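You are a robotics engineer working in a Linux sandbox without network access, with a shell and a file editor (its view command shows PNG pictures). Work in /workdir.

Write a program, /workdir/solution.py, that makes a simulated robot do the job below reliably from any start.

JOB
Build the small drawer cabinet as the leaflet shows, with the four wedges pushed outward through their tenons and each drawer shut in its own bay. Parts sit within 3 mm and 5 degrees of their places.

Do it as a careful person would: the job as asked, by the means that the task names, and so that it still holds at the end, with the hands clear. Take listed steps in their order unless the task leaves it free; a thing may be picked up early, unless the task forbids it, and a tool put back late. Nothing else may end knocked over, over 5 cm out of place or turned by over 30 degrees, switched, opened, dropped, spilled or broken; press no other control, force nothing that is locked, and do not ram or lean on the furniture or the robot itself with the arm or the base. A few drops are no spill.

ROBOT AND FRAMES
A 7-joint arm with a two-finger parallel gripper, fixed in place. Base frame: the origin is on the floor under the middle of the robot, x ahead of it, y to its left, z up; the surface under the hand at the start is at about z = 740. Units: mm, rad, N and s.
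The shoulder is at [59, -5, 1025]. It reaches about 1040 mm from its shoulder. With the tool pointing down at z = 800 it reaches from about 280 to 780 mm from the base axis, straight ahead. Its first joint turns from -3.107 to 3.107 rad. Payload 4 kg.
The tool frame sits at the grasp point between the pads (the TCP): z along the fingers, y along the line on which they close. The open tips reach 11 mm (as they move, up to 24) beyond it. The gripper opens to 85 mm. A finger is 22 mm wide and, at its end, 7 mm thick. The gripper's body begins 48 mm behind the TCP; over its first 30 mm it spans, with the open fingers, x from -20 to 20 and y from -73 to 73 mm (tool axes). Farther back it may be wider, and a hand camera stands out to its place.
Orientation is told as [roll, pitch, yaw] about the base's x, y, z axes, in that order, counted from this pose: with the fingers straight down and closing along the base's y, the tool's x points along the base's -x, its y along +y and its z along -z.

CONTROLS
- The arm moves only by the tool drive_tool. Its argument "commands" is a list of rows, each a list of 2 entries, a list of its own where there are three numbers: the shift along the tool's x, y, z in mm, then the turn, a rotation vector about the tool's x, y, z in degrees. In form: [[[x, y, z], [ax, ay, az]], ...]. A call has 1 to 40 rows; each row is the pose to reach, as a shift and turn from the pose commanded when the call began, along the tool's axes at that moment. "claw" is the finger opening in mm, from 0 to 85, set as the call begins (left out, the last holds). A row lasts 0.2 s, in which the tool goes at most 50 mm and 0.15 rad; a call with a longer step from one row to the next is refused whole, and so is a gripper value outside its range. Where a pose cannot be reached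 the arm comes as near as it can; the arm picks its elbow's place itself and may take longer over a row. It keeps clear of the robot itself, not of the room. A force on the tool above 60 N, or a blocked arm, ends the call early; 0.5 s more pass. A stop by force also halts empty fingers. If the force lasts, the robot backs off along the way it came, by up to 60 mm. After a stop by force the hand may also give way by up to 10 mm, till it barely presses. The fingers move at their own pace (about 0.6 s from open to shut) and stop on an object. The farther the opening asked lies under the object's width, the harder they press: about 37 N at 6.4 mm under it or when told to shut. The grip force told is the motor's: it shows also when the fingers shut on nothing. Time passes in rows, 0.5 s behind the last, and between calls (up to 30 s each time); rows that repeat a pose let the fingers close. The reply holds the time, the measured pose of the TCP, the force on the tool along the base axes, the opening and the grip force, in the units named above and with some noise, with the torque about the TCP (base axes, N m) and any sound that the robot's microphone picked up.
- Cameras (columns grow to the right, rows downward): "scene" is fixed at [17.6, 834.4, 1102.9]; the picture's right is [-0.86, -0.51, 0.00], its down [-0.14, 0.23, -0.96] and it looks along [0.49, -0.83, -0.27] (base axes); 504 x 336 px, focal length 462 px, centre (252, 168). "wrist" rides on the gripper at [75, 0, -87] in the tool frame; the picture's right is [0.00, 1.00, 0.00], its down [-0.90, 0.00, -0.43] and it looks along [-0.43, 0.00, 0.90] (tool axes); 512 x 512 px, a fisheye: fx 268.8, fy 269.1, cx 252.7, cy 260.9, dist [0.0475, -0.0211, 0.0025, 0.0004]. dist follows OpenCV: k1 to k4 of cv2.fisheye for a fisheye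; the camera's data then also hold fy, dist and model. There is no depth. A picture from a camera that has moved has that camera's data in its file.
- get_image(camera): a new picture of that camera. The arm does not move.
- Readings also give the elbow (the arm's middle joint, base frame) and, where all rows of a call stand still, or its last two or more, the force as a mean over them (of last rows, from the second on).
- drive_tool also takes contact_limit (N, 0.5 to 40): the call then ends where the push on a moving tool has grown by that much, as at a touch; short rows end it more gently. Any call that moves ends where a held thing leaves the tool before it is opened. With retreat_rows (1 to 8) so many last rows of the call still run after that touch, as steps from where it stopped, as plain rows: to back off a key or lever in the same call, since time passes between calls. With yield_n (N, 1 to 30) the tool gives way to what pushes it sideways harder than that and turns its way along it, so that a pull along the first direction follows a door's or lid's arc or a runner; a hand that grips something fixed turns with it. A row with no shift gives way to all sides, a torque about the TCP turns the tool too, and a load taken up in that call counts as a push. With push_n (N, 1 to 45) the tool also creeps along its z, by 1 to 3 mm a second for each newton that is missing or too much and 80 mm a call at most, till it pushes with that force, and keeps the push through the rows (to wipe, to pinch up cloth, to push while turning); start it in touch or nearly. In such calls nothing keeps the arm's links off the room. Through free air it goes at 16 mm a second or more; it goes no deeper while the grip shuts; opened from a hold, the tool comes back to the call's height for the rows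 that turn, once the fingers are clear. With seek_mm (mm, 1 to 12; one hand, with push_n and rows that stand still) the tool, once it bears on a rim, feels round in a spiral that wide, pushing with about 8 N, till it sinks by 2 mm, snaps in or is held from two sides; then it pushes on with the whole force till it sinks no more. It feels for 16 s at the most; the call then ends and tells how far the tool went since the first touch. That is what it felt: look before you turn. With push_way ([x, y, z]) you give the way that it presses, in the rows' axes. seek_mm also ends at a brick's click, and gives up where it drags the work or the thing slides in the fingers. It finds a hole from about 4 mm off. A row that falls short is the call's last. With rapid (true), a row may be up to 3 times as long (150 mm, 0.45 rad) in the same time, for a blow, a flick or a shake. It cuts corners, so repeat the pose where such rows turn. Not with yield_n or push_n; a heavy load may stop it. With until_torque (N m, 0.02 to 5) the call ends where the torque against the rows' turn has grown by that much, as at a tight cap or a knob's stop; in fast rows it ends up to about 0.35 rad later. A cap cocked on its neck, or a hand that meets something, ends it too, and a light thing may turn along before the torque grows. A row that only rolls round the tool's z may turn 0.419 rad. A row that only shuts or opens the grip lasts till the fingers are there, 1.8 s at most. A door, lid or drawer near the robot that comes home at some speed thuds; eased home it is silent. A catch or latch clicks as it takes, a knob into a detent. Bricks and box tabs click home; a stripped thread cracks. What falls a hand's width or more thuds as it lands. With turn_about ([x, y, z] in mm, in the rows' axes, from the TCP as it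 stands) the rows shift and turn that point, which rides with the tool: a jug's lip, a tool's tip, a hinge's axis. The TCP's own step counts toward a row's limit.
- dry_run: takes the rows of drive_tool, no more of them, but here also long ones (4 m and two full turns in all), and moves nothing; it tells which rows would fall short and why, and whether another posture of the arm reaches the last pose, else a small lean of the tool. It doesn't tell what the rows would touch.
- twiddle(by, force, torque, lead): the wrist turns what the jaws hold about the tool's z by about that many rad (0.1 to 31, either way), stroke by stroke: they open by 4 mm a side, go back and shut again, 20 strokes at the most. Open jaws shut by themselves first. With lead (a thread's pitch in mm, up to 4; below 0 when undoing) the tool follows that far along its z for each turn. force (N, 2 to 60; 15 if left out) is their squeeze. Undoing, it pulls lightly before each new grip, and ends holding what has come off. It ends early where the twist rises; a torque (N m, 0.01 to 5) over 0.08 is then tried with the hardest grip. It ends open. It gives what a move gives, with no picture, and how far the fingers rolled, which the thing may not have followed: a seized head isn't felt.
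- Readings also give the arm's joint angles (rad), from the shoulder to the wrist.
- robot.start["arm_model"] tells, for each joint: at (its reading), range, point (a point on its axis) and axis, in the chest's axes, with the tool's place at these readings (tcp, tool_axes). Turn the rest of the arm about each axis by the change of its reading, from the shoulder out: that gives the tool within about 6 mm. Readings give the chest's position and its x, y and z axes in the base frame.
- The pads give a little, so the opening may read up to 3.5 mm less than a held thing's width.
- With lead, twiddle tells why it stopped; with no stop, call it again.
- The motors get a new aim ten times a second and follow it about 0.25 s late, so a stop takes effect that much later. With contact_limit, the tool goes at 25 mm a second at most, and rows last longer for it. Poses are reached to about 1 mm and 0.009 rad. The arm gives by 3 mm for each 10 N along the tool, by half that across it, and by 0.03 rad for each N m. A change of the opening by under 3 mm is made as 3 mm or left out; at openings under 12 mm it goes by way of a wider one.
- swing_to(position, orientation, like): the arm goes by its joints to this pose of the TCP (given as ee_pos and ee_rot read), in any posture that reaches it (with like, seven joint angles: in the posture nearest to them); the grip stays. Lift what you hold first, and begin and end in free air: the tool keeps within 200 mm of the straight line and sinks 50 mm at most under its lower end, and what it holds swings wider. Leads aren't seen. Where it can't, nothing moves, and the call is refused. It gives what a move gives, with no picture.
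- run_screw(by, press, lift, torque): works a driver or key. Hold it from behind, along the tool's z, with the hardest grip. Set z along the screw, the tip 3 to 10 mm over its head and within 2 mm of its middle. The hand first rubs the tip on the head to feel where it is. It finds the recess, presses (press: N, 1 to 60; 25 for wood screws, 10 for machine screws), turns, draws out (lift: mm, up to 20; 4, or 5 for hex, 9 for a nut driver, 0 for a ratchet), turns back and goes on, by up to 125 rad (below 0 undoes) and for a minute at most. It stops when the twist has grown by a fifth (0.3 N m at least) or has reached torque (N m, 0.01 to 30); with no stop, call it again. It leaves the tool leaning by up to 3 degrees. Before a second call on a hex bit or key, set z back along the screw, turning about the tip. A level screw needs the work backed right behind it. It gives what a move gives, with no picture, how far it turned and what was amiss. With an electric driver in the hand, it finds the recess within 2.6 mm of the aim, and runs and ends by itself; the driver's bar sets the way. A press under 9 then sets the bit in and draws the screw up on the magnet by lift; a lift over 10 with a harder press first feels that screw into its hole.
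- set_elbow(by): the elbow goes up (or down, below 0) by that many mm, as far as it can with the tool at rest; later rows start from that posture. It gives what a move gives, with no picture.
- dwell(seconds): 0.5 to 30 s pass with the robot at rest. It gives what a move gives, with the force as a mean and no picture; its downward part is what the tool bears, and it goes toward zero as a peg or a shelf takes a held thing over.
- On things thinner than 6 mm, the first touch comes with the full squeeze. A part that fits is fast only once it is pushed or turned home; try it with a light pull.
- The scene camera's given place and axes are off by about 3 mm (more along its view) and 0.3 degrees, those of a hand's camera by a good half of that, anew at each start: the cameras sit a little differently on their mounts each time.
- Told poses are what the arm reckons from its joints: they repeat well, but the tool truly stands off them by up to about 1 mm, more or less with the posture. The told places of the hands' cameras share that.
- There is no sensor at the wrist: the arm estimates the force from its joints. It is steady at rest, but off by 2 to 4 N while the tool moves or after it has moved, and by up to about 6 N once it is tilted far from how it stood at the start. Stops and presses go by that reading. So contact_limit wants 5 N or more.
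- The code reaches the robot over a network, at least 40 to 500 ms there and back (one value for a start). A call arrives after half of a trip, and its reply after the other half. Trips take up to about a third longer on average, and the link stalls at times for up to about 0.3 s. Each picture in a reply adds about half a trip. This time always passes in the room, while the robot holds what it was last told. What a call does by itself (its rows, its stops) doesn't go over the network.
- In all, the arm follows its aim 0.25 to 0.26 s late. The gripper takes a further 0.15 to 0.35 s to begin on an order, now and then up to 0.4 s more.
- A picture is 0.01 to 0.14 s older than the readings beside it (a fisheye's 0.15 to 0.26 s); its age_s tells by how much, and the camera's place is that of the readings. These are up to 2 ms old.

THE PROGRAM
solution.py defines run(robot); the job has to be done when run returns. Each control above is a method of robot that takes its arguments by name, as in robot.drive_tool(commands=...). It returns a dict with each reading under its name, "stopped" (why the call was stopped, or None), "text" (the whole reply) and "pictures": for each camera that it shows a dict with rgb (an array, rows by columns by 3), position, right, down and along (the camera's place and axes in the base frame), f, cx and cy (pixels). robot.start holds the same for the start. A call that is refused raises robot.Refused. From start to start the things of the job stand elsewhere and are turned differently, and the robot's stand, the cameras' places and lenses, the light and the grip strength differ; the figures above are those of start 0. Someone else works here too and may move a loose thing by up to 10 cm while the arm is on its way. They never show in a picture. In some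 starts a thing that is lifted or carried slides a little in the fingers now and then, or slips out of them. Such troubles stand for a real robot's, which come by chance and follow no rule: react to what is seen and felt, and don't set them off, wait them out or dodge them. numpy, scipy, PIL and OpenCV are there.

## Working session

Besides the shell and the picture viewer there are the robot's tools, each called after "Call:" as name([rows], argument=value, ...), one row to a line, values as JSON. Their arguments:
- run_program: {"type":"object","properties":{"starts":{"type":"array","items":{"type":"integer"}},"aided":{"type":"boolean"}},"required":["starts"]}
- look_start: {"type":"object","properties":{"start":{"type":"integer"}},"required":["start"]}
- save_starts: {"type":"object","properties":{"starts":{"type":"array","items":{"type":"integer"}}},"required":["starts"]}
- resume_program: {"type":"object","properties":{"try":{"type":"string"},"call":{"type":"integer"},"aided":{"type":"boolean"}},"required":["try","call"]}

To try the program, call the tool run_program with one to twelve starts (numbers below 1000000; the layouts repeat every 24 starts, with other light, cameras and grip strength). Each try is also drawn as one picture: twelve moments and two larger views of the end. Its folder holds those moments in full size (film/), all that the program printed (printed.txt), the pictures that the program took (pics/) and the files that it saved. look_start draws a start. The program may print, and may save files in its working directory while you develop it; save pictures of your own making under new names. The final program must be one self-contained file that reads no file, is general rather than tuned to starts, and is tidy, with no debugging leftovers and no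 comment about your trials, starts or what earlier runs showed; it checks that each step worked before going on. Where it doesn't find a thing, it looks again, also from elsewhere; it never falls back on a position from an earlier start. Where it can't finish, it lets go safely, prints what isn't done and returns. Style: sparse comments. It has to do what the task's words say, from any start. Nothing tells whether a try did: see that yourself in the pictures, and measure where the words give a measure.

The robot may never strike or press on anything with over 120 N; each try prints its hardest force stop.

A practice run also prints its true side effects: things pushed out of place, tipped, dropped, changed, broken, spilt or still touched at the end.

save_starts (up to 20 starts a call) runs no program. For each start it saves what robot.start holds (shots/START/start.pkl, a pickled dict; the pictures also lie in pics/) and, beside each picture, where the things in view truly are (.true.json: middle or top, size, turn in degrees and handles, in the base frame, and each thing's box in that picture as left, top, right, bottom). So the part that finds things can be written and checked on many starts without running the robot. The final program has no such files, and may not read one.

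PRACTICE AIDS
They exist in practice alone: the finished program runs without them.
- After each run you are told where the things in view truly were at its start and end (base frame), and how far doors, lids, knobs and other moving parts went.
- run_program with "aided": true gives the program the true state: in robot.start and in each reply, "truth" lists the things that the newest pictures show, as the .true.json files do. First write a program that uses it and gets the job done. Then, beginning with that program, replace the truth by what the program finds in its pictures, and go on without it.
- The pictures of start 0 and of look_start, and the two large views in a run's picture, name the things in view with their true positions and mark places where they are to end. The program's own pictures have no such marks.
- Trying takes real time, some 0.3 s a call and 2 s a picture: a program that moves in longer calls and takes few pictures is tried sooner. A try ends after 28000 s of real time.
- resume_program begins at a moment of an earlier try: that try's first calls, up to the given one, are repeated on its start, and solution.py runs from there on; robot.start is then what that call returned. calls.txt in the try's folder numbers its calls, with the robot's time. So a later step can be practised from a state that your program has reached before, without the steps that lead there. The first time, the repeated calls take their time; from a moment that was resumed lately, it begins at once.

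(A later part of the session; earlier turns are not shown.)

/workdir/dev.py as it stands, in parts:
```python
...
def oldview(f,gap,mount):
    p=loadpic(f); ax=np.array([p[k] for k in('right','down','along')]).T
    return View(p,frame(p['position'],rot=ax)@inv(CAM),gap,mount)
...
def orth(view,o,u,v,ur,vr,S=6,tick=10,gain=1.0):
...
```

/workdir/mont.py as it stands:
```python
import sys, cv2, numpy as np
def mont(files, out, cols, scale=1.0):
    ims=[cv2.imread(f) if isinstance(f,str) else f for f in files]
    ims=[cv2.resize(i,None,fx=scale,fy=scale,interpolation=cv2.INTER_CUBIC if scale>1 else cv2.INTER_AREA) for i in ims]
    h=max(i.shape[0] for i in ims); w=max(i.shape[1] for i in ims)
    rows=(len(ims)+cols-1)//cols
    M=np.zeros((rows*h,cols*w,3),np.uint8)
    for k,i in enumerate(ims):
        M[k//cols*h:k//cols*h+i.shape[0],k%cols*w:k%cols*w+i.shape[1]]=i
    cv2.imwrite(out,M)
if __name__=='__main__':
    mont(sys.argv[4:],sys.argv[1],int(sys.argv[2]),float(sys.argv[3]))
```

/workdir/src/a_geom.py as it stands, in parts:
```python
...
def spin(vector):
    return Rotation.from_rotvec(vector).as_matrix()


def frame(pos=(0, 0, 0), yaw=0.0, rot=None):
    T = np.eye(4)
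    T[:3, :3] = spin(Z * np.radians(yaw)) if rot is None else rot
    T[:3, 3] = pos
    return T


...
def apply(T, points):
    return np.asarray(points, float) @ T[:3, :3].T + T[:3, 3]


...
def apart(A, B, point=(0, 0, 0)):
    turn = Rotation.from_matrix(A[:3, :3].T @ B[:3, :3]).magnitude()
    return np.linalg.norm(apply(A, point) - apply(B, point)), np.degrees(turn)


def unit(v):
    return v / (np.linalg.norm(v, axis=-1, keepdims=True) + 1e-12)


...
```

```bash
cd /workdir; for s in 0 2; do grep -v truth runs/009_start$s/printed.txt | sed -E 's/err \[[^]]*\] //' | awk '{$1=$1};1' | cut -c1-200; done; grep -o "'text': '[^']*'" runs/009_start2/printed.txt
```

```text
wall 1798368416.6202998
q [-0.26 0.44 0.5 1.33 -0.21 1.42 -2.38]
move [ 464.6 -262.6 1080. ] [0. 0. 0.] None [1.7, -1.8, 0.4] 0.8 [-0.27 0.43 0.51 1.24 -0.2 1.52 -2.4 ]
rel -147.12956589268873
move [ 464.4 -261.8 1080.3] [0. 0. 0.12] None [-0.6, -0.8, -0.5] 2.6 [-0.35 0.42 0.38 1.24 -0.15 1.51 -1.79]
move [ 464.4 -261.8 1080.3] [-0.06 0.2 0.17] None [-0.1, 0.3, -1.9] 4.3 [-0.42 0.41 0.26 1.23 -0.1 1.51 -1.2 ]
move [ 464.4 -261.8 1080.3] [0.11 0.04 0.06] None [1.0, 0.1, 0.0] 6.0 [-0.5 0.41 0.13 1.23 -0.05 1.51 -0.59]
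move [ 464.4 -261.8 1080.3] [ 0.24 -0.16 -0.11] None [-0.1, -0.5, 0.7] 7.7 [-0.57 0.41 0.01 1.23 -0.01 1.5 0.01]
move [ 494.7 -116.5 1050. ] [-0.52 0.11 -0.02] None [0.5, -1.9, 0.3] 9.5 [-0.36 0.35 -0.15 1.42 0.06 1.38 0.2 ]
move [ 494.7 -116.5 840. ] [ 0.23 0.06 -0.07] None [1.0, -1.1, 0.4] 11.4 [-0.36 0.59 -0.15 1.78 0.13 0.78 0.14]
B
move [ 494.7 -116.5 840. ] [-0.11 -0.31 0. ] None [0.8, -2.2, -0.5] 12.5 [-0.44 0.52 -0.19 1.97 0.1 0.49 0.2 ]
move [ 494.7 -116.5 840. ] [ 0. 0.23 -0.09] None [0.4, -2.1, -0.6] 13.7 [-0.54 0.48 -0.26 2.13 0.06 0.21 0.27]
move [ 494.7 -116.5 840. ] [ 0. 0.02 -0.03] None [-0.3, -1.9, -0.4] 14.6 [-0.62 0.48 -0.33 2.22 0.06 0.05 0.3 ]
move [ 494.7 -116.5 840. ] [ 0.4 -0.02 0.02] None [0.4, -0.1, -1.8] 15.5 [-0.71 0.51 -0.41 2.29 0.08 -0.11 0.32]
move [ 494.7 -116.5 840. ] [-0.33 -0.07 -0.02] None [-0.2, -1.5, -0.5] 16.4 [-0.74 0.54 -0.42 2.37 0.1 -0.29 0.33]
move [ 494.7 -116.5 840. ] [ 0. 0.18 -0.21] None [0.5, -1.7, -1.5] 17.3 [-0.8 0.58 -0.45 2.44 0.15 -0.47 0.34]
move [ 494.7 -116.5 840. ] [ 0.16 -0.34 0.38] None [-0.1, -0.5, -1.3] 18.8 [-0.56 0.48 -0.28 2.14 0.06 0.2 0.29]
move [ 494.7 -116.5 840. ] [ 0. 0.23 -0.44] None [-0.3, -1.2, -0.1] 20.1 [-0.36 0.59 -0.13 1.78 0.11 0.77 0.16]
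C
move [ 494.7 -116.5 840. ] [ 0.04 -0.16 0.48] None [1.0, -0.5, -0.4] 22.6 [-0.55 0.63 -0.42 1.78 0.34 0.8 1.01]
move [ 494.7 -116.5 840. ] [-0.1 -0.06 0.01] None [1.1, -1.2, -0.2] 24.9 [-0.71 0.7 -0.69 1.77 0.57 0.87 1.85]
move [ 494.7 -116.5 840. ] [-0.06 -0.1 -0.19] None [0.6, -0.9, 1.2] 26.6 [-0.78 0.75 -0.82 1.77 0.68 0.92 2.28]
move [ 494.7 -116.5 840. ] [-0.05 0.2 -0.11] None [0.9, -0.5, -0.4] 27.7 [-0.8 0.77 -0.87 1.76 0.71 0.95 2.43]
move [ 494.7 -116.5 840. ] [ 0.15 -0.14 0.32] None [1.3, -1.1, 1.2] 28.9 [-0.83 0.79 -0.91 1.77 0.75 0.96 2.58]
move [ 494.7 -116.5 840. ] [-0.11 0.4 -0.4 ] None [0.2, -1.8, 0.3] 29.9 [-0.84 0.81 -0.95 1.76 0.78 1. 2.71]
move [ 494.7 -116.5 840. ] [0.11 0.02 0.31] None [-1.3, -2.1, 0.9] 31.1 [-0.86 0.83 -0.99 1.77 0.82 1.01 2.87]
D
move [ 494.7 -116.5 840. ] [ 0.11 -0.03 -0.18] None [-0.3, -1.0, -0.9] 32.5 [-0.81 0.78 -0.89 1.77 0.73 0.95 2.5 ]
move [ 494.7 -116.5 840. ] [ 0.17 -0.25 -0.09] None [0.9, -1.3, 0.0] 33.6 [-0.84 0.69 -0.86 1.96 0.88 0.69 2.34]
move [ 494.7 -116.5 840. ] [-0.44 -0.18 0.37] None [0.6, -1.6, -0.6] 34.8 [-0.76 0.56 -0.68 2.14 1.16 0.39 2.05]
move [ 494.7 -116.5 840. ] [ 0.18 -0.15 -0.09] None [-0.9, -0.6, -0.9] 36.0 [-0.57 0.49 -0.41 2.23 1.52 0.19 1.66]
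move [ 494.7 -116.5 840. ] [-0.03 0.28 -0.24] None [-0.1, -1.0, -1.3] 37.6 [-0.69 0.53 -0.56 2.31 2.11 0.33 1.08]
move [ 494.7 -116.5 840. ] [-0.14 0.03 0.12] None [0.0, -1.5, -0.3] 38.7 [-0.82 0.63 -0.76 2.39 2.32 0.55 0.92]
move [ 494.7 -116.5 840. ] [-0.06 -0.22 -0.01] None [0.9, -1.7, -0.5] 41.1 [ 0.18 0.5 0.59 2.17 2.11 -0.34 1. ]
move [ 494.7 -116.5 840. ] [ 0.17 0.19 -0.01] None [0.4, -2.0, -0.1] 42.5 [ 0.27 0.7 0.84 1.81 2.49 -0.93 0.59]
E
move [ 494.7 -116.5 840. ] [ 0.11 0.11 -0.07] None [0.1, -1.4, -0.3] 45.4 [ 0.42 0.85 1.15 1.81 2.26 -1.1 -0.52]
move [ 494.7 -116.5 840. ] [-0.11 0. -0.03] None [-0.4, -0.1, 0.4] 48.7 [ 0.51 1.05 1.44 1.82 2.06 -1.33 -1.92]
move [ 494.7 -116.5 840. ] [-0.1 -0.06 0.03] None [0.3, -0.3, 0.4] 51.2 [ 0.52 1.17 1.58 1.82 1.96 -1.48 -2.9 ]
move [ 494.7 -116.5 840. ] [-0.15 -0.22 44.28] None [0.2, -1.3, 0.2] 53.2 [ 0.45 1.55 2.01 1.82 1.7 -2. -3.06]
move [ 494.7 -116.5 840. ] [ -0.23 -0.07 103.71] None [1.2, -1.4, 1.0] 54.1 [ 0.43 1.59 2.06 1.82 1.68 -2.05 -3.06]
move [ 494.7 -116.5 840. ] [ -9.26 6.84 103.5 ] None [0.9, -1.4, 0.2] 55.1 [ 0.43 1.59 2.06 1.82 1.68 -2.05 -3.06]
move [ 494.7 -116.5 840. ] [-18.19 14. 101.96] None [0.2, -2.2, 0.2] 56.0 [ 0.43 1.59 2.06 1.83 1.68 -2.05 -3.06]
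move [ 494.7 -116.5 840. ] [-22.94 16.99 101.3 ] None [-0.3, -0.9, -0.1] 56.9 [ 0.43 1.59 2.06 1.84 1.68 -2.05 -3.05]
move [ 494.7 -116.5 840. ] [-27.31 20.68 99.89] None [0.0, -1.6, 0.5] 57.8 [ 0.43 1.59 2.06 1.84 1.68 -2.04 -3.06]
move [ 494.7 -116.5 840. ] [-31.12 23.56 98.47] None [0.6, -0.6, 0.9] 58.7 [ 0.42 1.58 2.05 1.84 1.68 -2.05 -3.06]
move [ 494.7 -116.5 840. ] [-17.87 12.83 100.94] None [0.6, 0.1, 1.2] 59.7 [ 0.42 1.58 2.05 1.84 1.68 -2.05 -3.06]
move [ 494.7 -116.5 840. ] [ -0.07 -1.55 101.69] None [0.0, -0.6, 0.5] 60.6 [ 0.42 1.58 2.05 1.84 1.68 -2.05 -3.06]
wall 1798368469.7065668
wall 1798368419.5123575
q [ 0.39 0.35 -0.32 1.66 0.12 1.15 2.4 ]
move [ 400.7 248.8 1080. ] [ 0.11 -0.11 0. ] None [0.9, -2.1, -3.3] 1.2 [ 0.38 0.28 -0.34 1.43 0.09 1.44 2.42]
rel 143.9753846548796
move [ 400.8 248.9 1080.1] [-0.14 0.1 -0.22] None [-1.1, 0.7, 0.2] 3.0 [ 0.45 0.28 -0.25 1.43 0.07 1.44 1.82]
move [ 400.8 248.9 1080.1] [ 0.07 0.14 -0.03] None [0.4, 1.0, 0.9] 4.7 [ 0.51 0.27 -0.15 1.43 0.04 1.44 1.22]
move [ 400.8 248.9 1080.1] [-0.05 -0.16 -0.14] None [0.4, 1.0, -1.5] 6.6 [ 0.58 0.27 -0.06 1.44 0.02 1.44 0.61]
move [ 400.8 248.9 1080.1] [-0.09 -0.07 0.33] None [0.2, -2.8, -1.0] 8.3 [ 0.65 0.27 0.02 1.44 -0.01 1.44 0.01]
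move [ 494.7 116.5 1050. ] [ 0.11 -0.07 0.11] None [0.8, 0.7, -1.4] 10.2 [ 0.38 0.34 0.17 1.43 -0.06 1.37 0.32]
move [ 494.7 116.5 1000. ] [-0.05 -0.03 -0. ] None [-0.4, 1.3, 1.2] 11.4 [ 0.37 0.37 0.16 1.54 -0.06 1.23 0.33]
B
move [ 494.7 116.5 1000. ] [-0.26 0.22 -0.13] None [-0.7, 1.2, -1.0] 12.5 [ 0.34 0.27 0.15 1.72 -0.11 1. 0.37]
move [ 494.7 116.5 1000. ] [ 0.37 0.22 -0.13] None [0.7, -0.1, -1.7] 13.7 [ 0.28 0.17 0.13 1.89 -0.22 0.76 0.49]
move [ 494.7 116.5 1000. ] [-0.18 -0.21 0.05] None [0.8, -0.3, -1.4] 14.6 [ 0.26 0.13 0.11 1.98 -0.28 0.64 0.57]
move [ 494.7 116.5 1000. ] [-0.02 0.23 0.06] None [1.5, -0.4, -1.9] 15.6 [ 0.21 0.1 0.09 2.06 -0.41 0.53 0.71]
move [ 494.7 116.5 1000. ] [-0.04 -0.3 0.15] None [0.0, 1.0, -0.5] 16.7 [ 0.14 0.07 0.05 2.15 -0.64 0.42 0.96]
move [ 494.7 116.5 1000. ] [ 0.16 -0.1 -0.33] None [1.1, 0.4, -0.6] 17.8 [ 0.07 0.07 0.01 2.23 -0.99 0.35 1.32]
move [ 494.7 116.5 1000. ] [-0.12 0.2 0.11] None [1.8, 1.2, -0.4] 19.6 [ 0.35 0.17 0.2 1.89 -0.23 0.77 0.51]
move [ 494.7 116.5 1000. ] [ 0.26 -0.45 -0. ] None [-0.1, 0.6, -0.9] 21.0 [ 0.41 0.37 0.23 1.55 -0.09 1.22 0.35]
C
move [ 494.7 116.5 1000. ] [-0.12 0.4 0.22] None [0.4, 0.7, 0.2] 23.6 [ 0.25 0.38 -0.01 1.54 0. 1.23 1.31]
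move [ 494.7 116.5 1000. ] [-0.14 -0.25 -0.02] None [0.5, 0.2, -0.9] 26.1 [ 0.12 0.39 -0.21 1.54 0.09 1.23 2.28]
move [ 494.7 116.5 1000. ] [-0. 0.23 0.11] None [-0.4, -0.4, -1.5] 27.8 [ 0.03 0.4 -0.33 1.53 0.13 1.24 2.76]
move [ 494.7 116.5 1000. ] [-0.03 0.17 -0.2 ] None [0.6, -1.5, -2.8] 29.0 [ 0.01 0.41 -0.37 1.53 0.15 1.24 2.92]
move [ 494.7 116.5 1000. ] [ 0.44 -0.02 0.11] None [1.5, 1.1, -1.3] 30.1 [-0.05 0.41 -0.45 1.53 0.18 1.23 3.07]
move [ 494.7 116.5 1000. ] [-0.13 -0.34 -0.21] None [-1.0, 1.1, -1.9] 31.2 [-0.27 0.5 -0.82 1.52 0.38 1.28 3.06]
move [ 494.7 116.5 1000. ] [-0.03 0.12 0.22] None [-1.5, -0.6, -1.8] 32.4 [-0.41 0.63 -1.15 1.51 0.58 1.38 3.06]
D
move [ 494.7 116.5 1000. ] [-0.07 0.28 -0.22] None [-0.3, -0.6, 0.2] 33.9 [-0.39 0.61 -1.09 1.51 0.54 1.36 2.65]
move [ 494.7 116.5 1000. ] [-0.25 -0.15 -0.04] None [0.6, -0.6, -0.3] 35.0 [-0.51 0.49 -1.15 1.7 0.56 1.11 2.62]
move [ 494.7 116.5 1000. ] [0.21 0.06 0.38] None [0.3, 1.2, -2.2] 36.2 [-0.66 0.39 -1.21 1.88 0.59 0.84 2.61]
move [ 494.7 116.5 1000. ] [ 0.1 0.05 -0.23] None [-1.0, 1.6, -1.0] 37.1 [-0.72 0.33 -1.23 1.97 0.61 0.7 2.57]
move [ 494.7 116.5 1000. ] [-0.28 -0.28 0.21] None [-0.9, 0.1, -0.4] 38.2 [-0.78 0.27 -1.24 2.06 0.64 0.54 2.55]
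move [ 494.7 116.5 1000. ] [ 0.18 0.04 -0.14] None [0.3, -0.5, -0.7] 39.1 [-0.82 0.21 -1.22 2.14 0.67 0.38 2.51]
move [ 494.7 116.5 1000. ] [-0. 0. -0.1] None [1.2, 1.7, 1.1] 40.6 [-0.66 0.39 -1.21 1.88 0.6 0.84 2.59]
move [ 494.7 116.5 1000. ] [0.17 0.04 0.24] None [0.3, -1.4, 1.2] 42.0 [-0.4 0.61 -1.1 1.52 0.55 1.35 2.66]
E
move [ 494.7 116.5 1000. ] [-0.36 0.06 -0.22] None [-1.2, 0.9, -0.5] 44.9 [-0.22 0.48 -0.75 1.52 0.34 1.28 1.52]
move [ 494.7 116.5 1000. ] [ 0.21 -0.14 -0.11] None [0.6, 0.8, -2.3] 48.3 [ 0.01 0.4 -0.37 1.54 0.15 1.23 0.13]
move [ 494.7 116.5 1000. ] [-0.1 0.06 0.11] None [0.3, 0.0, -1.3] 50.9 [ 0.17 0.38 -0.13 1.54 0.05 1.23 -0.83]
move [ 494.7 116.5 1000. ] [ 0. -0.23 0.01] None [-0.1, 0.1, -1.4] 53.4 [ 0.3 0.37 0.05 1.55 -0.02 1.22 -1.81]
move [ 494.7 116.5 1000. ] [-0.11 0.2 -0.21] None [-0.3, 1.8, -1.2] 55.9 [ 0.46 0.38 0.28 1.55 -0.11 1.23 -2.78]
move [ 494.7 116.5 1000. ] [0.29 0.07 0.07] None [-1.8, 0.9, -0.4] 57.1 [ 0.43 0.27 0.27 1.72 -0.16 1. -2.72]
move [ 494.7 116.5 1000. ] [-0.29 -0.03 0.1 ] None [1.6, 0.4, -0.7] 58.2 [ 0.4 0.17 0.25 1.9 -0.23 0.76 -2.63]
move [ 494.7 116.5 1000. ] [ 0.28 -0.08 0.18] None [0.1, 0.9, -1.3] 59.2 [ 0.36 0.13 0.24 1.98 -0.33 0.65 -2.52]
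move [ 494.7 116.5 1000. ] [-0.02 0.23 -0.32] None [0.3, 0.2, -1.3] 60.1 [ 0.33 0.1 0.22 2.07 -0.44 0.54 -2.41]
move [ 494.7 116.5 1000. ] [-0.02 -0.15 0.01] None [-0.2, 1.2, 0.1] 61.1 [ 0.27 0.07 0.18 2.15 -0.66 0.43 -2.17]
move [ 494.7 116.5 1000. ] [-0. 0. 0.19] None [-1.9, 1.6, -0.1] 62.5 [ 0.39 0.17 0.24 1.9 -0.24 0.77 -2.62]
move [ 494.7 116.5 1000. ] [-0.1 -0.06 0.08] None [-0.4, 1.4, -0.1] 63.9 [ 0.45 0.38 0.27 1.55 -0.1 1.23 -2.78]
wall 1798368474.2278848
'text': 'every row is in reach'
'text': 'would fall short: row 2 (row 2: joint 6, 7 at its end (1 is at the shoulder); short by 1.0 mm and 1.902 rad; another posture of the arm reaches the last pose)'
```

View /workdir/runs/009_start0/film.png

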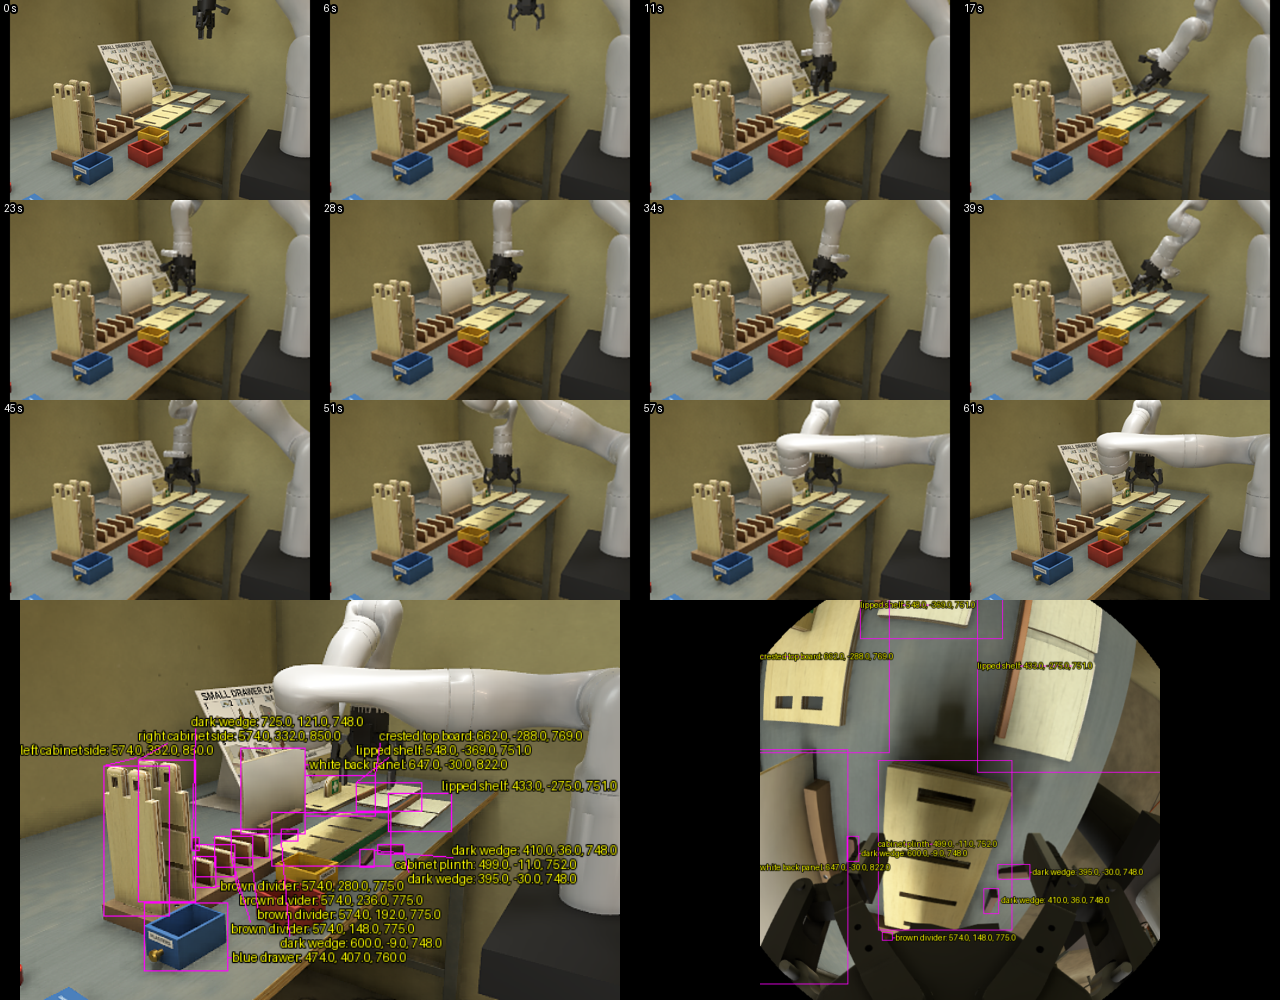

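```bash
cd /workdir; python3 - <<'E'
import pickle,numpy as np
for s in (0,7):
    d=pickle.load(open(f'shots/{s}/start.pkl','rb'))
    print(d.keys()); print(d['arm_model'])
E
cat > tmp/ikm.py <<'E'
exec(open('/workdir/dev.py').read())
import re
d=pickle.load(open('shots/0/start.pkl','rb')); m=d['arm_model']
print(m.keys())
E
python3 tmp/ikm.py
```

```text
dict_keys(['stopped', 'text', 'clock', 'ee_pos', 'ee_rot', 'force', 'torque', 'finger_gap', 'grasp_force', 'joint angles', 'elbow', 'chest position', 'chest axes', 'pictures', 'arm_model'])
{'at': [-0.26389, 0.44017, 0.50283, 1.33273, -0.20892, 1.4193, -2.38499], 'range': [[-3.05433, 3.05433], [-2.19911, 2.19911], [-3.05433, 3.05433], [0.03491, 2.53073], [-3.05433, 3.05433], [-2.04204, 2.04204], [-3.05433, 3.05433]], 'point': [[60.0, 0.0, -128.4], [58.6, -5.2, 0.0], [143.5, -34.7, 190.3], [234.1, -53.4, 379.4], [388.0, -190.3, 346.9], [464.3, -262.2, 331.1], [464.5, -262.2, 163.6]], 'axis': [[0.0, 0.0, 1.0], [0.2608, 0.9654, 0.0], [-0.4113, 0.1111, -0.9047], [0.6494, 0.7322, -0.2053], [-0.7186, 0.6792, 0.1494], [0.6869, 0.7267, -0.0002], [-0.0009, 0.0012, 1.0]], 'slides': [False, False, False, False, False, False, False], 'tcp': [464.7, -262.4, 21.6], 'tool_axes': [[-1.0, 0.0006, -0.0009], [0.0006, 1.0, -0.0012], [0.0009, -0.0012, -1.0]]}
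dict_keys(['stopped', 'text', 'clock', 'ee_pos', 'ee_rot', 'force', 'torque', 'finger_gap', 'grasp_force', 'joint angles', 'elbow', 'chest position', 'chest axes', 'pictures', 'arm_model'])
{'at': [1.47568, 0.35448, 0.00279, 1.48266, 0.0007, 1.30271, 1.66923], 'range': [[-3.05433, 3.05433], [-2.19911, 2.19911], [-3.05433, 3.05433], [0.03491, 2.53073], [-3.05433, 3.05433], [-2.04204, 2.04204], [-3.05433, 3.05433]], 'point': [[60.0, 0.0, -128.4], [65.4, -0.5, 0.0], [78.6, 71.6, 197.3], [79.2, 144.9, 394.6], [92.5, 345.7, 339.7], [102.3, 447.4, 311.8], [102.5, 447.7, 144.4]], 'axis': [[0.0, 0.0, 1.0], [-0.9955, 0.095, 0.0], [-0.033, -0.3456, -0.9378], [-0.9952, 0.0975, -0.0009], [-0.0943, -0.9601, 0.2632], [-0.9953, 0.0973, -0.0016], [-0.0018, -0.0016, 1.0]], 'slides': [False, False, False, False, False, False, False], 'tcp': [102.7, 447.9, 2.3], 'tool_axes': [[-1.0, -0.001, -0.0018], [-0.001, 1.0, 0.0016], [0.0018, 0.0016, -1.0]]}
dict_keys(['at', 'range', 'point', 'axis', 'slides', 'tcp', 'tool_axes'])
```

```bash
cd /workdir; cat > tmp/ikm.py <<'E'
exec(open('/workdir/dev.py').read())
import re
class Chain:
    def __init__(s,start):
        m=start['arm_model']; C=frame(start['chest position'],rot=np.array(start['chest axes']).T)
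        s.at=np.array(m['at']); s.range=np.array(m['range']); s.p=apply(C,m['point']); s.a=unit(np.array(m['axis'])@C[:3,:3].T)
        s.tool=C@frame(m['tcp'],rot=Rotation.from_matrix(np.array(m['tool_axes']).T).as_matrix())
    def fk(s,q):
        Rs=Rotation.from_rotvec(s.a*(q-s.at)[:,None]).as_matrix(); R=np.eye(3); t=np.zeros(3); P=[];A=[]
        for k in range(7):
            P.append(R@s.p[k]+t); A.append(R@s.a[k]); R=R@Rs[k]; t=P[-1]-R@s.p[k]
        return frame(t,rot=R)@s.tool,np.array(P),np.array(A)
    def step(s,q,T,W):
        for _ in range(3):
            F,P,A=s.fk(q); e=np.r_[(T[:3,3]-F[:3,3])/1000,Rotation.from_matrix(T[:3,:3]@F[:3,:3].T).as_rotvec()]
            J=np.hstack([np.cross(A,F[:3,3]-P)/1000,A]).T
            q=q+W*(J.T@np.linalg.solve((J*W)@J.T+1e-6*np.eye(6),e))
        return q
def toolR(psi,tau): return spin(Z*np.radians(psi))@DOWN@spin(Y*np.radians(tau))
for st in (0,2):
    d=pickle.load(open(f'shots/{st}/start.pkl','rb')); c=Chain(d)
    Q=[np.array(l[l.rindex('[')+1:l.rindex(']')].split(),float) for l in open(f'runs/009_start{st}/printed.txt') if l.startswith('move')]
    for W in (np.ones(7),):
        q=Q[0].copy()
        for k in range(1,36):
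            A=c.fk(Q[k-1])[0]; B=c.fk(Q[k])[0]; rv=Rotation.from_matrix(A[:3,:3].T@B[:3,:3]).as_rotvec()
            n=int(max(1,np.ceil(np.linalg.norm(rv)/0.13),np.ceil(apart(A,B)[0]/40)))
            for t in np.arange(1,n+1)/n: q=c.step(q,frame(A[:3,3]*(1-t)+t*B[:3,3],rot=A[:3,:3]@spin(rv*t)),W)
            print(k,Q[k],q-Q[k])
E
python3 tmp/ikm.py
```

```text
1 [-0.35  0.42  0.38  1.24 -0.15  1.51 -1.79] [-0.   -0.   -0.01 -0.    0.   -0.   -0.  ]
2 [-0.42  0.41  0.26  1.23 -0.1   1.51 -1.2 ] [-0.01 -0.   -0.02 -0.    0.01 -0.   -0.01]
3 [-0.5   0.41  0.13  1.23 -0.05  1.51 -0.59] [-0.01 -0.   -0.02 -0.    0.01 -0.   -0.01]
4 [-0.57  0.41  0.01  1.23 -0.01  1.5   0.01] [-0.02  0.   -0.03 -0.    0.01 -0.   -0.01]
5 [-0.36  0.35 -0.15  1.42  0.06  1.38  0.2 ] [-0.03  0.   -0.04 -0.    0.01  0.   -0.01]
6 [-0.36  0.59 -0.15  1.78  0.13  0.78  0.14] [-0.01  0.   -0.01 -0.    0.01  0.   -0.01]
7 [-0.44  0.52 -0.19  1.97  0.1   0.49  0.2 ] [-0.01  0.   -0.01 -0.    0.01  0.   -0.01]
8 [-0.54  0.48 -0.26  2.13  0.06  0.21  0.27] [-0.01  0.   -0.01 -0.    0.02  0.   -0.02]
9 [-0.62  0.48 -0.33  2.22  0.06  0.05  0.3 ] [-0.    0.   -0.   -0.    0.02  0.   -0.02]
10 [-0.71  0.51 -0.41  2.29  0.08 -0.11  0.32] [ 0.   -0.    0.    0.    0.01 -0.   -0.01]
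11 [-0.74  0.54 -0.42  2.37  0.1  -0.29  0.33] [ 0. -0.  0.  0.  0. -0. -0.]
12 [-0.8   0.58 -0.45  2.44  0.15 -0.47  0.34] [ 0. -0.  0.  0.  0. -0. -0.]
13 [-0.56  0.48 -0.28  2.14  0.06  0.2   0.29] [ 0.   -0.    0.01  0.   -0.02 -0.    0.02]
14 [-0.36  0.59 -0.13  1.78  0.11  0.77  0.16] [ 0.02 -0.    0.02  0.   -0.02 -0.    0.02]
15 [-0.55  0.63 -0.42  1.78  0.34  0.8   1.01] [ 0.01 -0.    0.02  0.   -0.02 -0.    0.01]
16 [-0.71  0.7  -0.69  1.77  0.57  0.87  1.85] [ 0.01 -0.    0.01  0.   -0.01 -0.    0.01]
17 [-0.78  0.75 -0.82  1.77  0.68  0.92  2.28] [ 0.   -0.    0.01  0.   -0.01 -0.    0.01]
18 [-0.8   0.77 -0.87  1.76  0.71  0.95  2.43] [ 0.   -0.    0.01  0.   -0.01 -0.    0.01]
19 [-0.83  0.79 -0.91  1.77  0.75  0.96  2.58] [ 0.   -0.    0.01  0.   -0.01 -0.    0.  ]
20 [-0.84  0.81 -0.95  1.76  0.78  1.    2.71] [ 0.   -0.01  0.01  0.   -0.01 -0.01  0.01]
21 [-0.86  0.83 -0.99  1.77  0.82  1.01  2.87] [ 0.   -0.    0.01  0.   -0.01 -0.    0.  ]
22 [-0.81  0.78 -0.89  1.77  0.73  0.95  2.5 ] [ 0.   -0.    0.01  0.   -0.01 -0.    0.  ]
23 [-0.84  0.69 -0.86  1.96  0.88  0.69  2.34] [ 0.01 -0.01  0.02  0.   -0.02 -0.01  0.02]
24 [-0.76  0.56 -0.68  2.14  1.16  0.39  2.05] [ 0.02 -0.01  0.03  0.   -0.03 -0.02  0.02]
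25 [-0.57  0.49 -0.41  2.23  1.52  0.19  1.66] [ 0.03 -0.01  0.04  0.   -0.01 -0.02  0.01]
26 [-0.69  0.53 -0.56  2.31  2.11  0.33  1.08] [ 0.22 -0.06  0.29  0.01  0.34 -0.12 -0.37]
27 [-0.82  0.63 -0.76  2.39  2.32  0.55  0.92] [ 0.2  -0.09  0.28  0.01  0.25 -0.12 -0.3 ]
28 [ 0.18  0.5   0.59  2.17  2.11 -0.34  1.  ] [-0.1  -0.02 -0.14 -0.    0.14  0.06 -0.13]
29 [ 0.27  0.7   0.84  1.81  2.49 -0.93  0.59] [-0.05 -0.03 -0.09 -0.    0.07  0.04 -0.06]
30 [ 0.42  0.85  1.15  1.81  2.26 -1.1  -0.52] [-0.03 -0.04 -0.08 -0.    0.06  0.05 -0.05]
31 [ 0.51  1.05  1.44  1.82  2.06 -1.33 -1.92] [-0.01 -0.04 -0.06 -0.    0.04  0.05 -0.03]
32 [ 0.52  1.17  1.58  1.82  1.96 -1.48 -2.9 ] [-0.   -0.04 -0.05 -0.    0.03  0.05 -0.02]
33 [ 0.45  1.55  2.01  1.82  1.7  -2.   -3.06] [ 0.07 -0.4  -0.45  0.    0.27  0.53 -0.12]
34 [ 0.43  1.59  2.06  1.82  1.68 -2.05 -3.06] [ 0.09 -0.43 -0.49  0.    0.29  0.58 -0.13]
35 [ 0.43  1.59  2.06  1.82  1.68 -2.05 -3.06] [ 0.09 -0.43 -0.49  0.    0.29  0.58 -0.13]
1 [ 0.45  0.28 -0.25  1.43  0.07  1.44  1.82] [ 0.01 -0.    0.01  0.   -0.   -0.    0.  ]
2 [ 0.51  0.27 -0.15  1.43  0.04  1.44  1.22] [ 0.01 -0.    0.02  0.   -0.01 -0.    0.01]
3 [ 0.58  0.27 -0.06  1.44  0.02  1.44  0.61] [ 0.02 -0.    0.03  0.   -0.01 -0.    0.01]
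4 [ 0.65  0.27  0.02  1.44 -0.01  1.44  0.01] [ 0.03 -0.    0.04  0.   -0.01  0.    0.01]
5 [ 0.38  0.34  0.17  1.43 -0.06  1.37  0.32] [ 0.01  0.    0.01  0.   -0.    0.    0.  ]
6 [ 0.37  0.37  0.16  1.54 -0.06  1.23  0.33] [ 0.01  0.    0.02  0.   -0.01  0.    0.01]
7 [ 0.34  0.27  0.15  1.72 -0.11  1.    0.37] [ 0.01  0.    0.02  0.   -0.01  0.    0.01]
8 [ 0.28  0.17  0.13  1.89 -0.22  0.76  0.49] [ 0.01 -0.    0.02  0.   -0.    0.    0.  ]
9 [ 0.26  0.13  0.11  1.98 -0.28  0.64  0.57] [ 0.02 -0.    0.02  0.   -0.    0.    0.  ]
10 [ 0.21  0.1   0.09  2.06 -0.41  0.53  0.71] [ 0.02 -0.    0.02  0.   -0.    0.    0.  ]
11 [ 0.14  0.07  0.05  2.15 -0.64  0.42  0.96] [ 0.02 -0.    0.02  0.   -0.    0.    0.  ]
12 [ 0.07  0.07  0.01  2.23 -0.99  0.35  1.32] [ 0.01 -0.    0.01  0.   -0.    0.    0.  ]
13 [ 0.35  0.17  0.2   1.89 -0.23  0.77  0.51] [-0.08  0.   -0.1  -0.    0.03 -0.   -0.03]
14 [ 0.41  0.37  0.23  1.55 -0.09  1.22  0.35] [-0.07 -0.   -0.1  -0.    0.04 -0.   -0.04]
15 [ 0.25  0.38 -0.01  1.54  0.    1.23  1.31] [-0.05  0.   -0.08 -0.    0.03  0.   -0.03]
16 [ 0.12  0.39 -0.21  1.54  0.09  1.23  2.28] [-0.07  0.01 -0.1  -0.    0.04  0.   -0.04]
17 [ 0.03  0.4  -0.33  1.53  0.13  1.24  2.76] [-0.06  0.01 -0.09 -0.    0.04  0.01 -0.04]
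18 [ 0.01  0.41 -0.37  1.53  0.15  1.24  2.92] [-0.06  0.01 -0.09 -0.    0.04  0.01 -0.04]
19 [-0.05  0.41 -0.45  1.53  0.18  1.23  3.07] [-0.04  0.01 -0.05 -0.    0.03  0.   -0.02]
20 [-0.27  0.5  -0.82  1.52  0.38  1.28  3.06] [ 0.16 -0.07  0.28  0.01 -0.15 -0.04  0.13]
21 [-0.41  0.63 -1.15  1.51  0.58  1.38  3.06] [ 0.28 -0.19  0.57  0.01 -0.33 -0.12  0.29]
22 [-0.39  0.61 -1.09  1.51  0.54  1.36  2.65] [ 0.32 -0.18  0.61  0.01 -0.34 -0.11  0.31]
23 [-0.51  0.49 -1.15  1.7   0.56  1.11  2.62] [ 0.4  -0.19  0.65  0.01 -0.37 -0.11  0.34]
24 [-0.66  0.39 -1.21  1.88  0.59  0.84  2.61] [ 0.48 -0.19  0.7   0.01 -0.43 -0.11  0.39]
25 [-0.72  0.33 -1.23  1.97  0.61  0.7   2.57] [ 0.53 -0.18  0.72  0.01 -0.45 -0.1   0.42]
26 [-0.78  0.27 -1.24  2.06  0.64  0.54  2.55] [ 0.57 -0.16  0.73  0.01 -0.49 -0.09  0.46]
27 [-0.82  0.21 -1.22  2.14  0.67  0.38  2.51] [ 0.59 -0.13  0.71  0.01 -0.54 -0.07  0.51]
28 [-0.66  0.39 -1.21  1.88  0.6   0.84  2.59] [ 0.48 -0.19  0.7   0.01 -0.43 -0.11  0.39]
29 [-0.4   0.61 -1.1   1.52  0.55  1.35  2.66] [ 0.32 -0.19  0.61  0.01 -0.34 -0.11  0.31]
30 [-0.22  0.48 -0.75  1.52  0.34  1.28  1.52] [ 0.35 -0.09  0.55  0.01 -0.25 -0.05  0.23]
31 [ 0.01  0.4  -0.37  1.54  0.15  1.23  0.13] [ 0.34 -0.03  0.49  0.01 -0.2  -0.01  0.18]
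32 [ 0.17  0.38 -0.13  1.54  0.05  1.23 -0.83] [ 0.33 -0.    0.47  0.01 -0.18  0.01  0.17]
33 [ 0.3   0.37  0.05  1.55 -0.02  1.22 -1.81] [ 0.35  0.03  0.51  0.01 -0.2   0.02  0.19]
34 [ 0.46  0.38  0.28  1.55 -0.11  1.23 -2.78] [ 0.34  0.07  0.53  0.01 -0.22  0.05  0.22]
35 [ 0.43  0.27  0.27  1.72 -0.16  1.   -2.72] [ 0.4   0.06  0.55  0.01 -0.21  0.05  0.2 ]
```

```bash
cd /workdir; cat > tmp/m1.py <<'E'
exec(open('/workdir/dev.py').read())
M=np.load('tmp/mount0.npy')
V=lambda n,g=85,r=5:oldview(f'runs/00{r}_start0/pics/{n:03d}_wrist.png',g,M)
ims=[orth(V(n),(574,326,763.3),(1,0,0),(0,0,-1),(-60,60),(-200,-125),S=7,gain=1.5) for n in (84,87,91)]
ims+=[orth(V(n),(574-33,332,763.3),(0,1,0),(0,0,-1),(-30,90),(-200,-125),S=7,gain=1.5) for n in (70,73)]
ims+=[orth(V(n),(574,357,763.3+188.5),(0,1,0),(1,0,0),(-60,60),(-40,40),S=7,gain=1.5) for n in (77,)]
mont(ims,'tmp/a.png',2)
E
python3 tmp/m1.py; python3 mont.py tmp/b.png 3 1.2 runs/007_start0/pics/0{31,59}_wrist.png runs/006_start0/pics/089_wrist.png runs/008_start0/pics/0{29,49,80}_wrist.png
```

```text
(no output)
```

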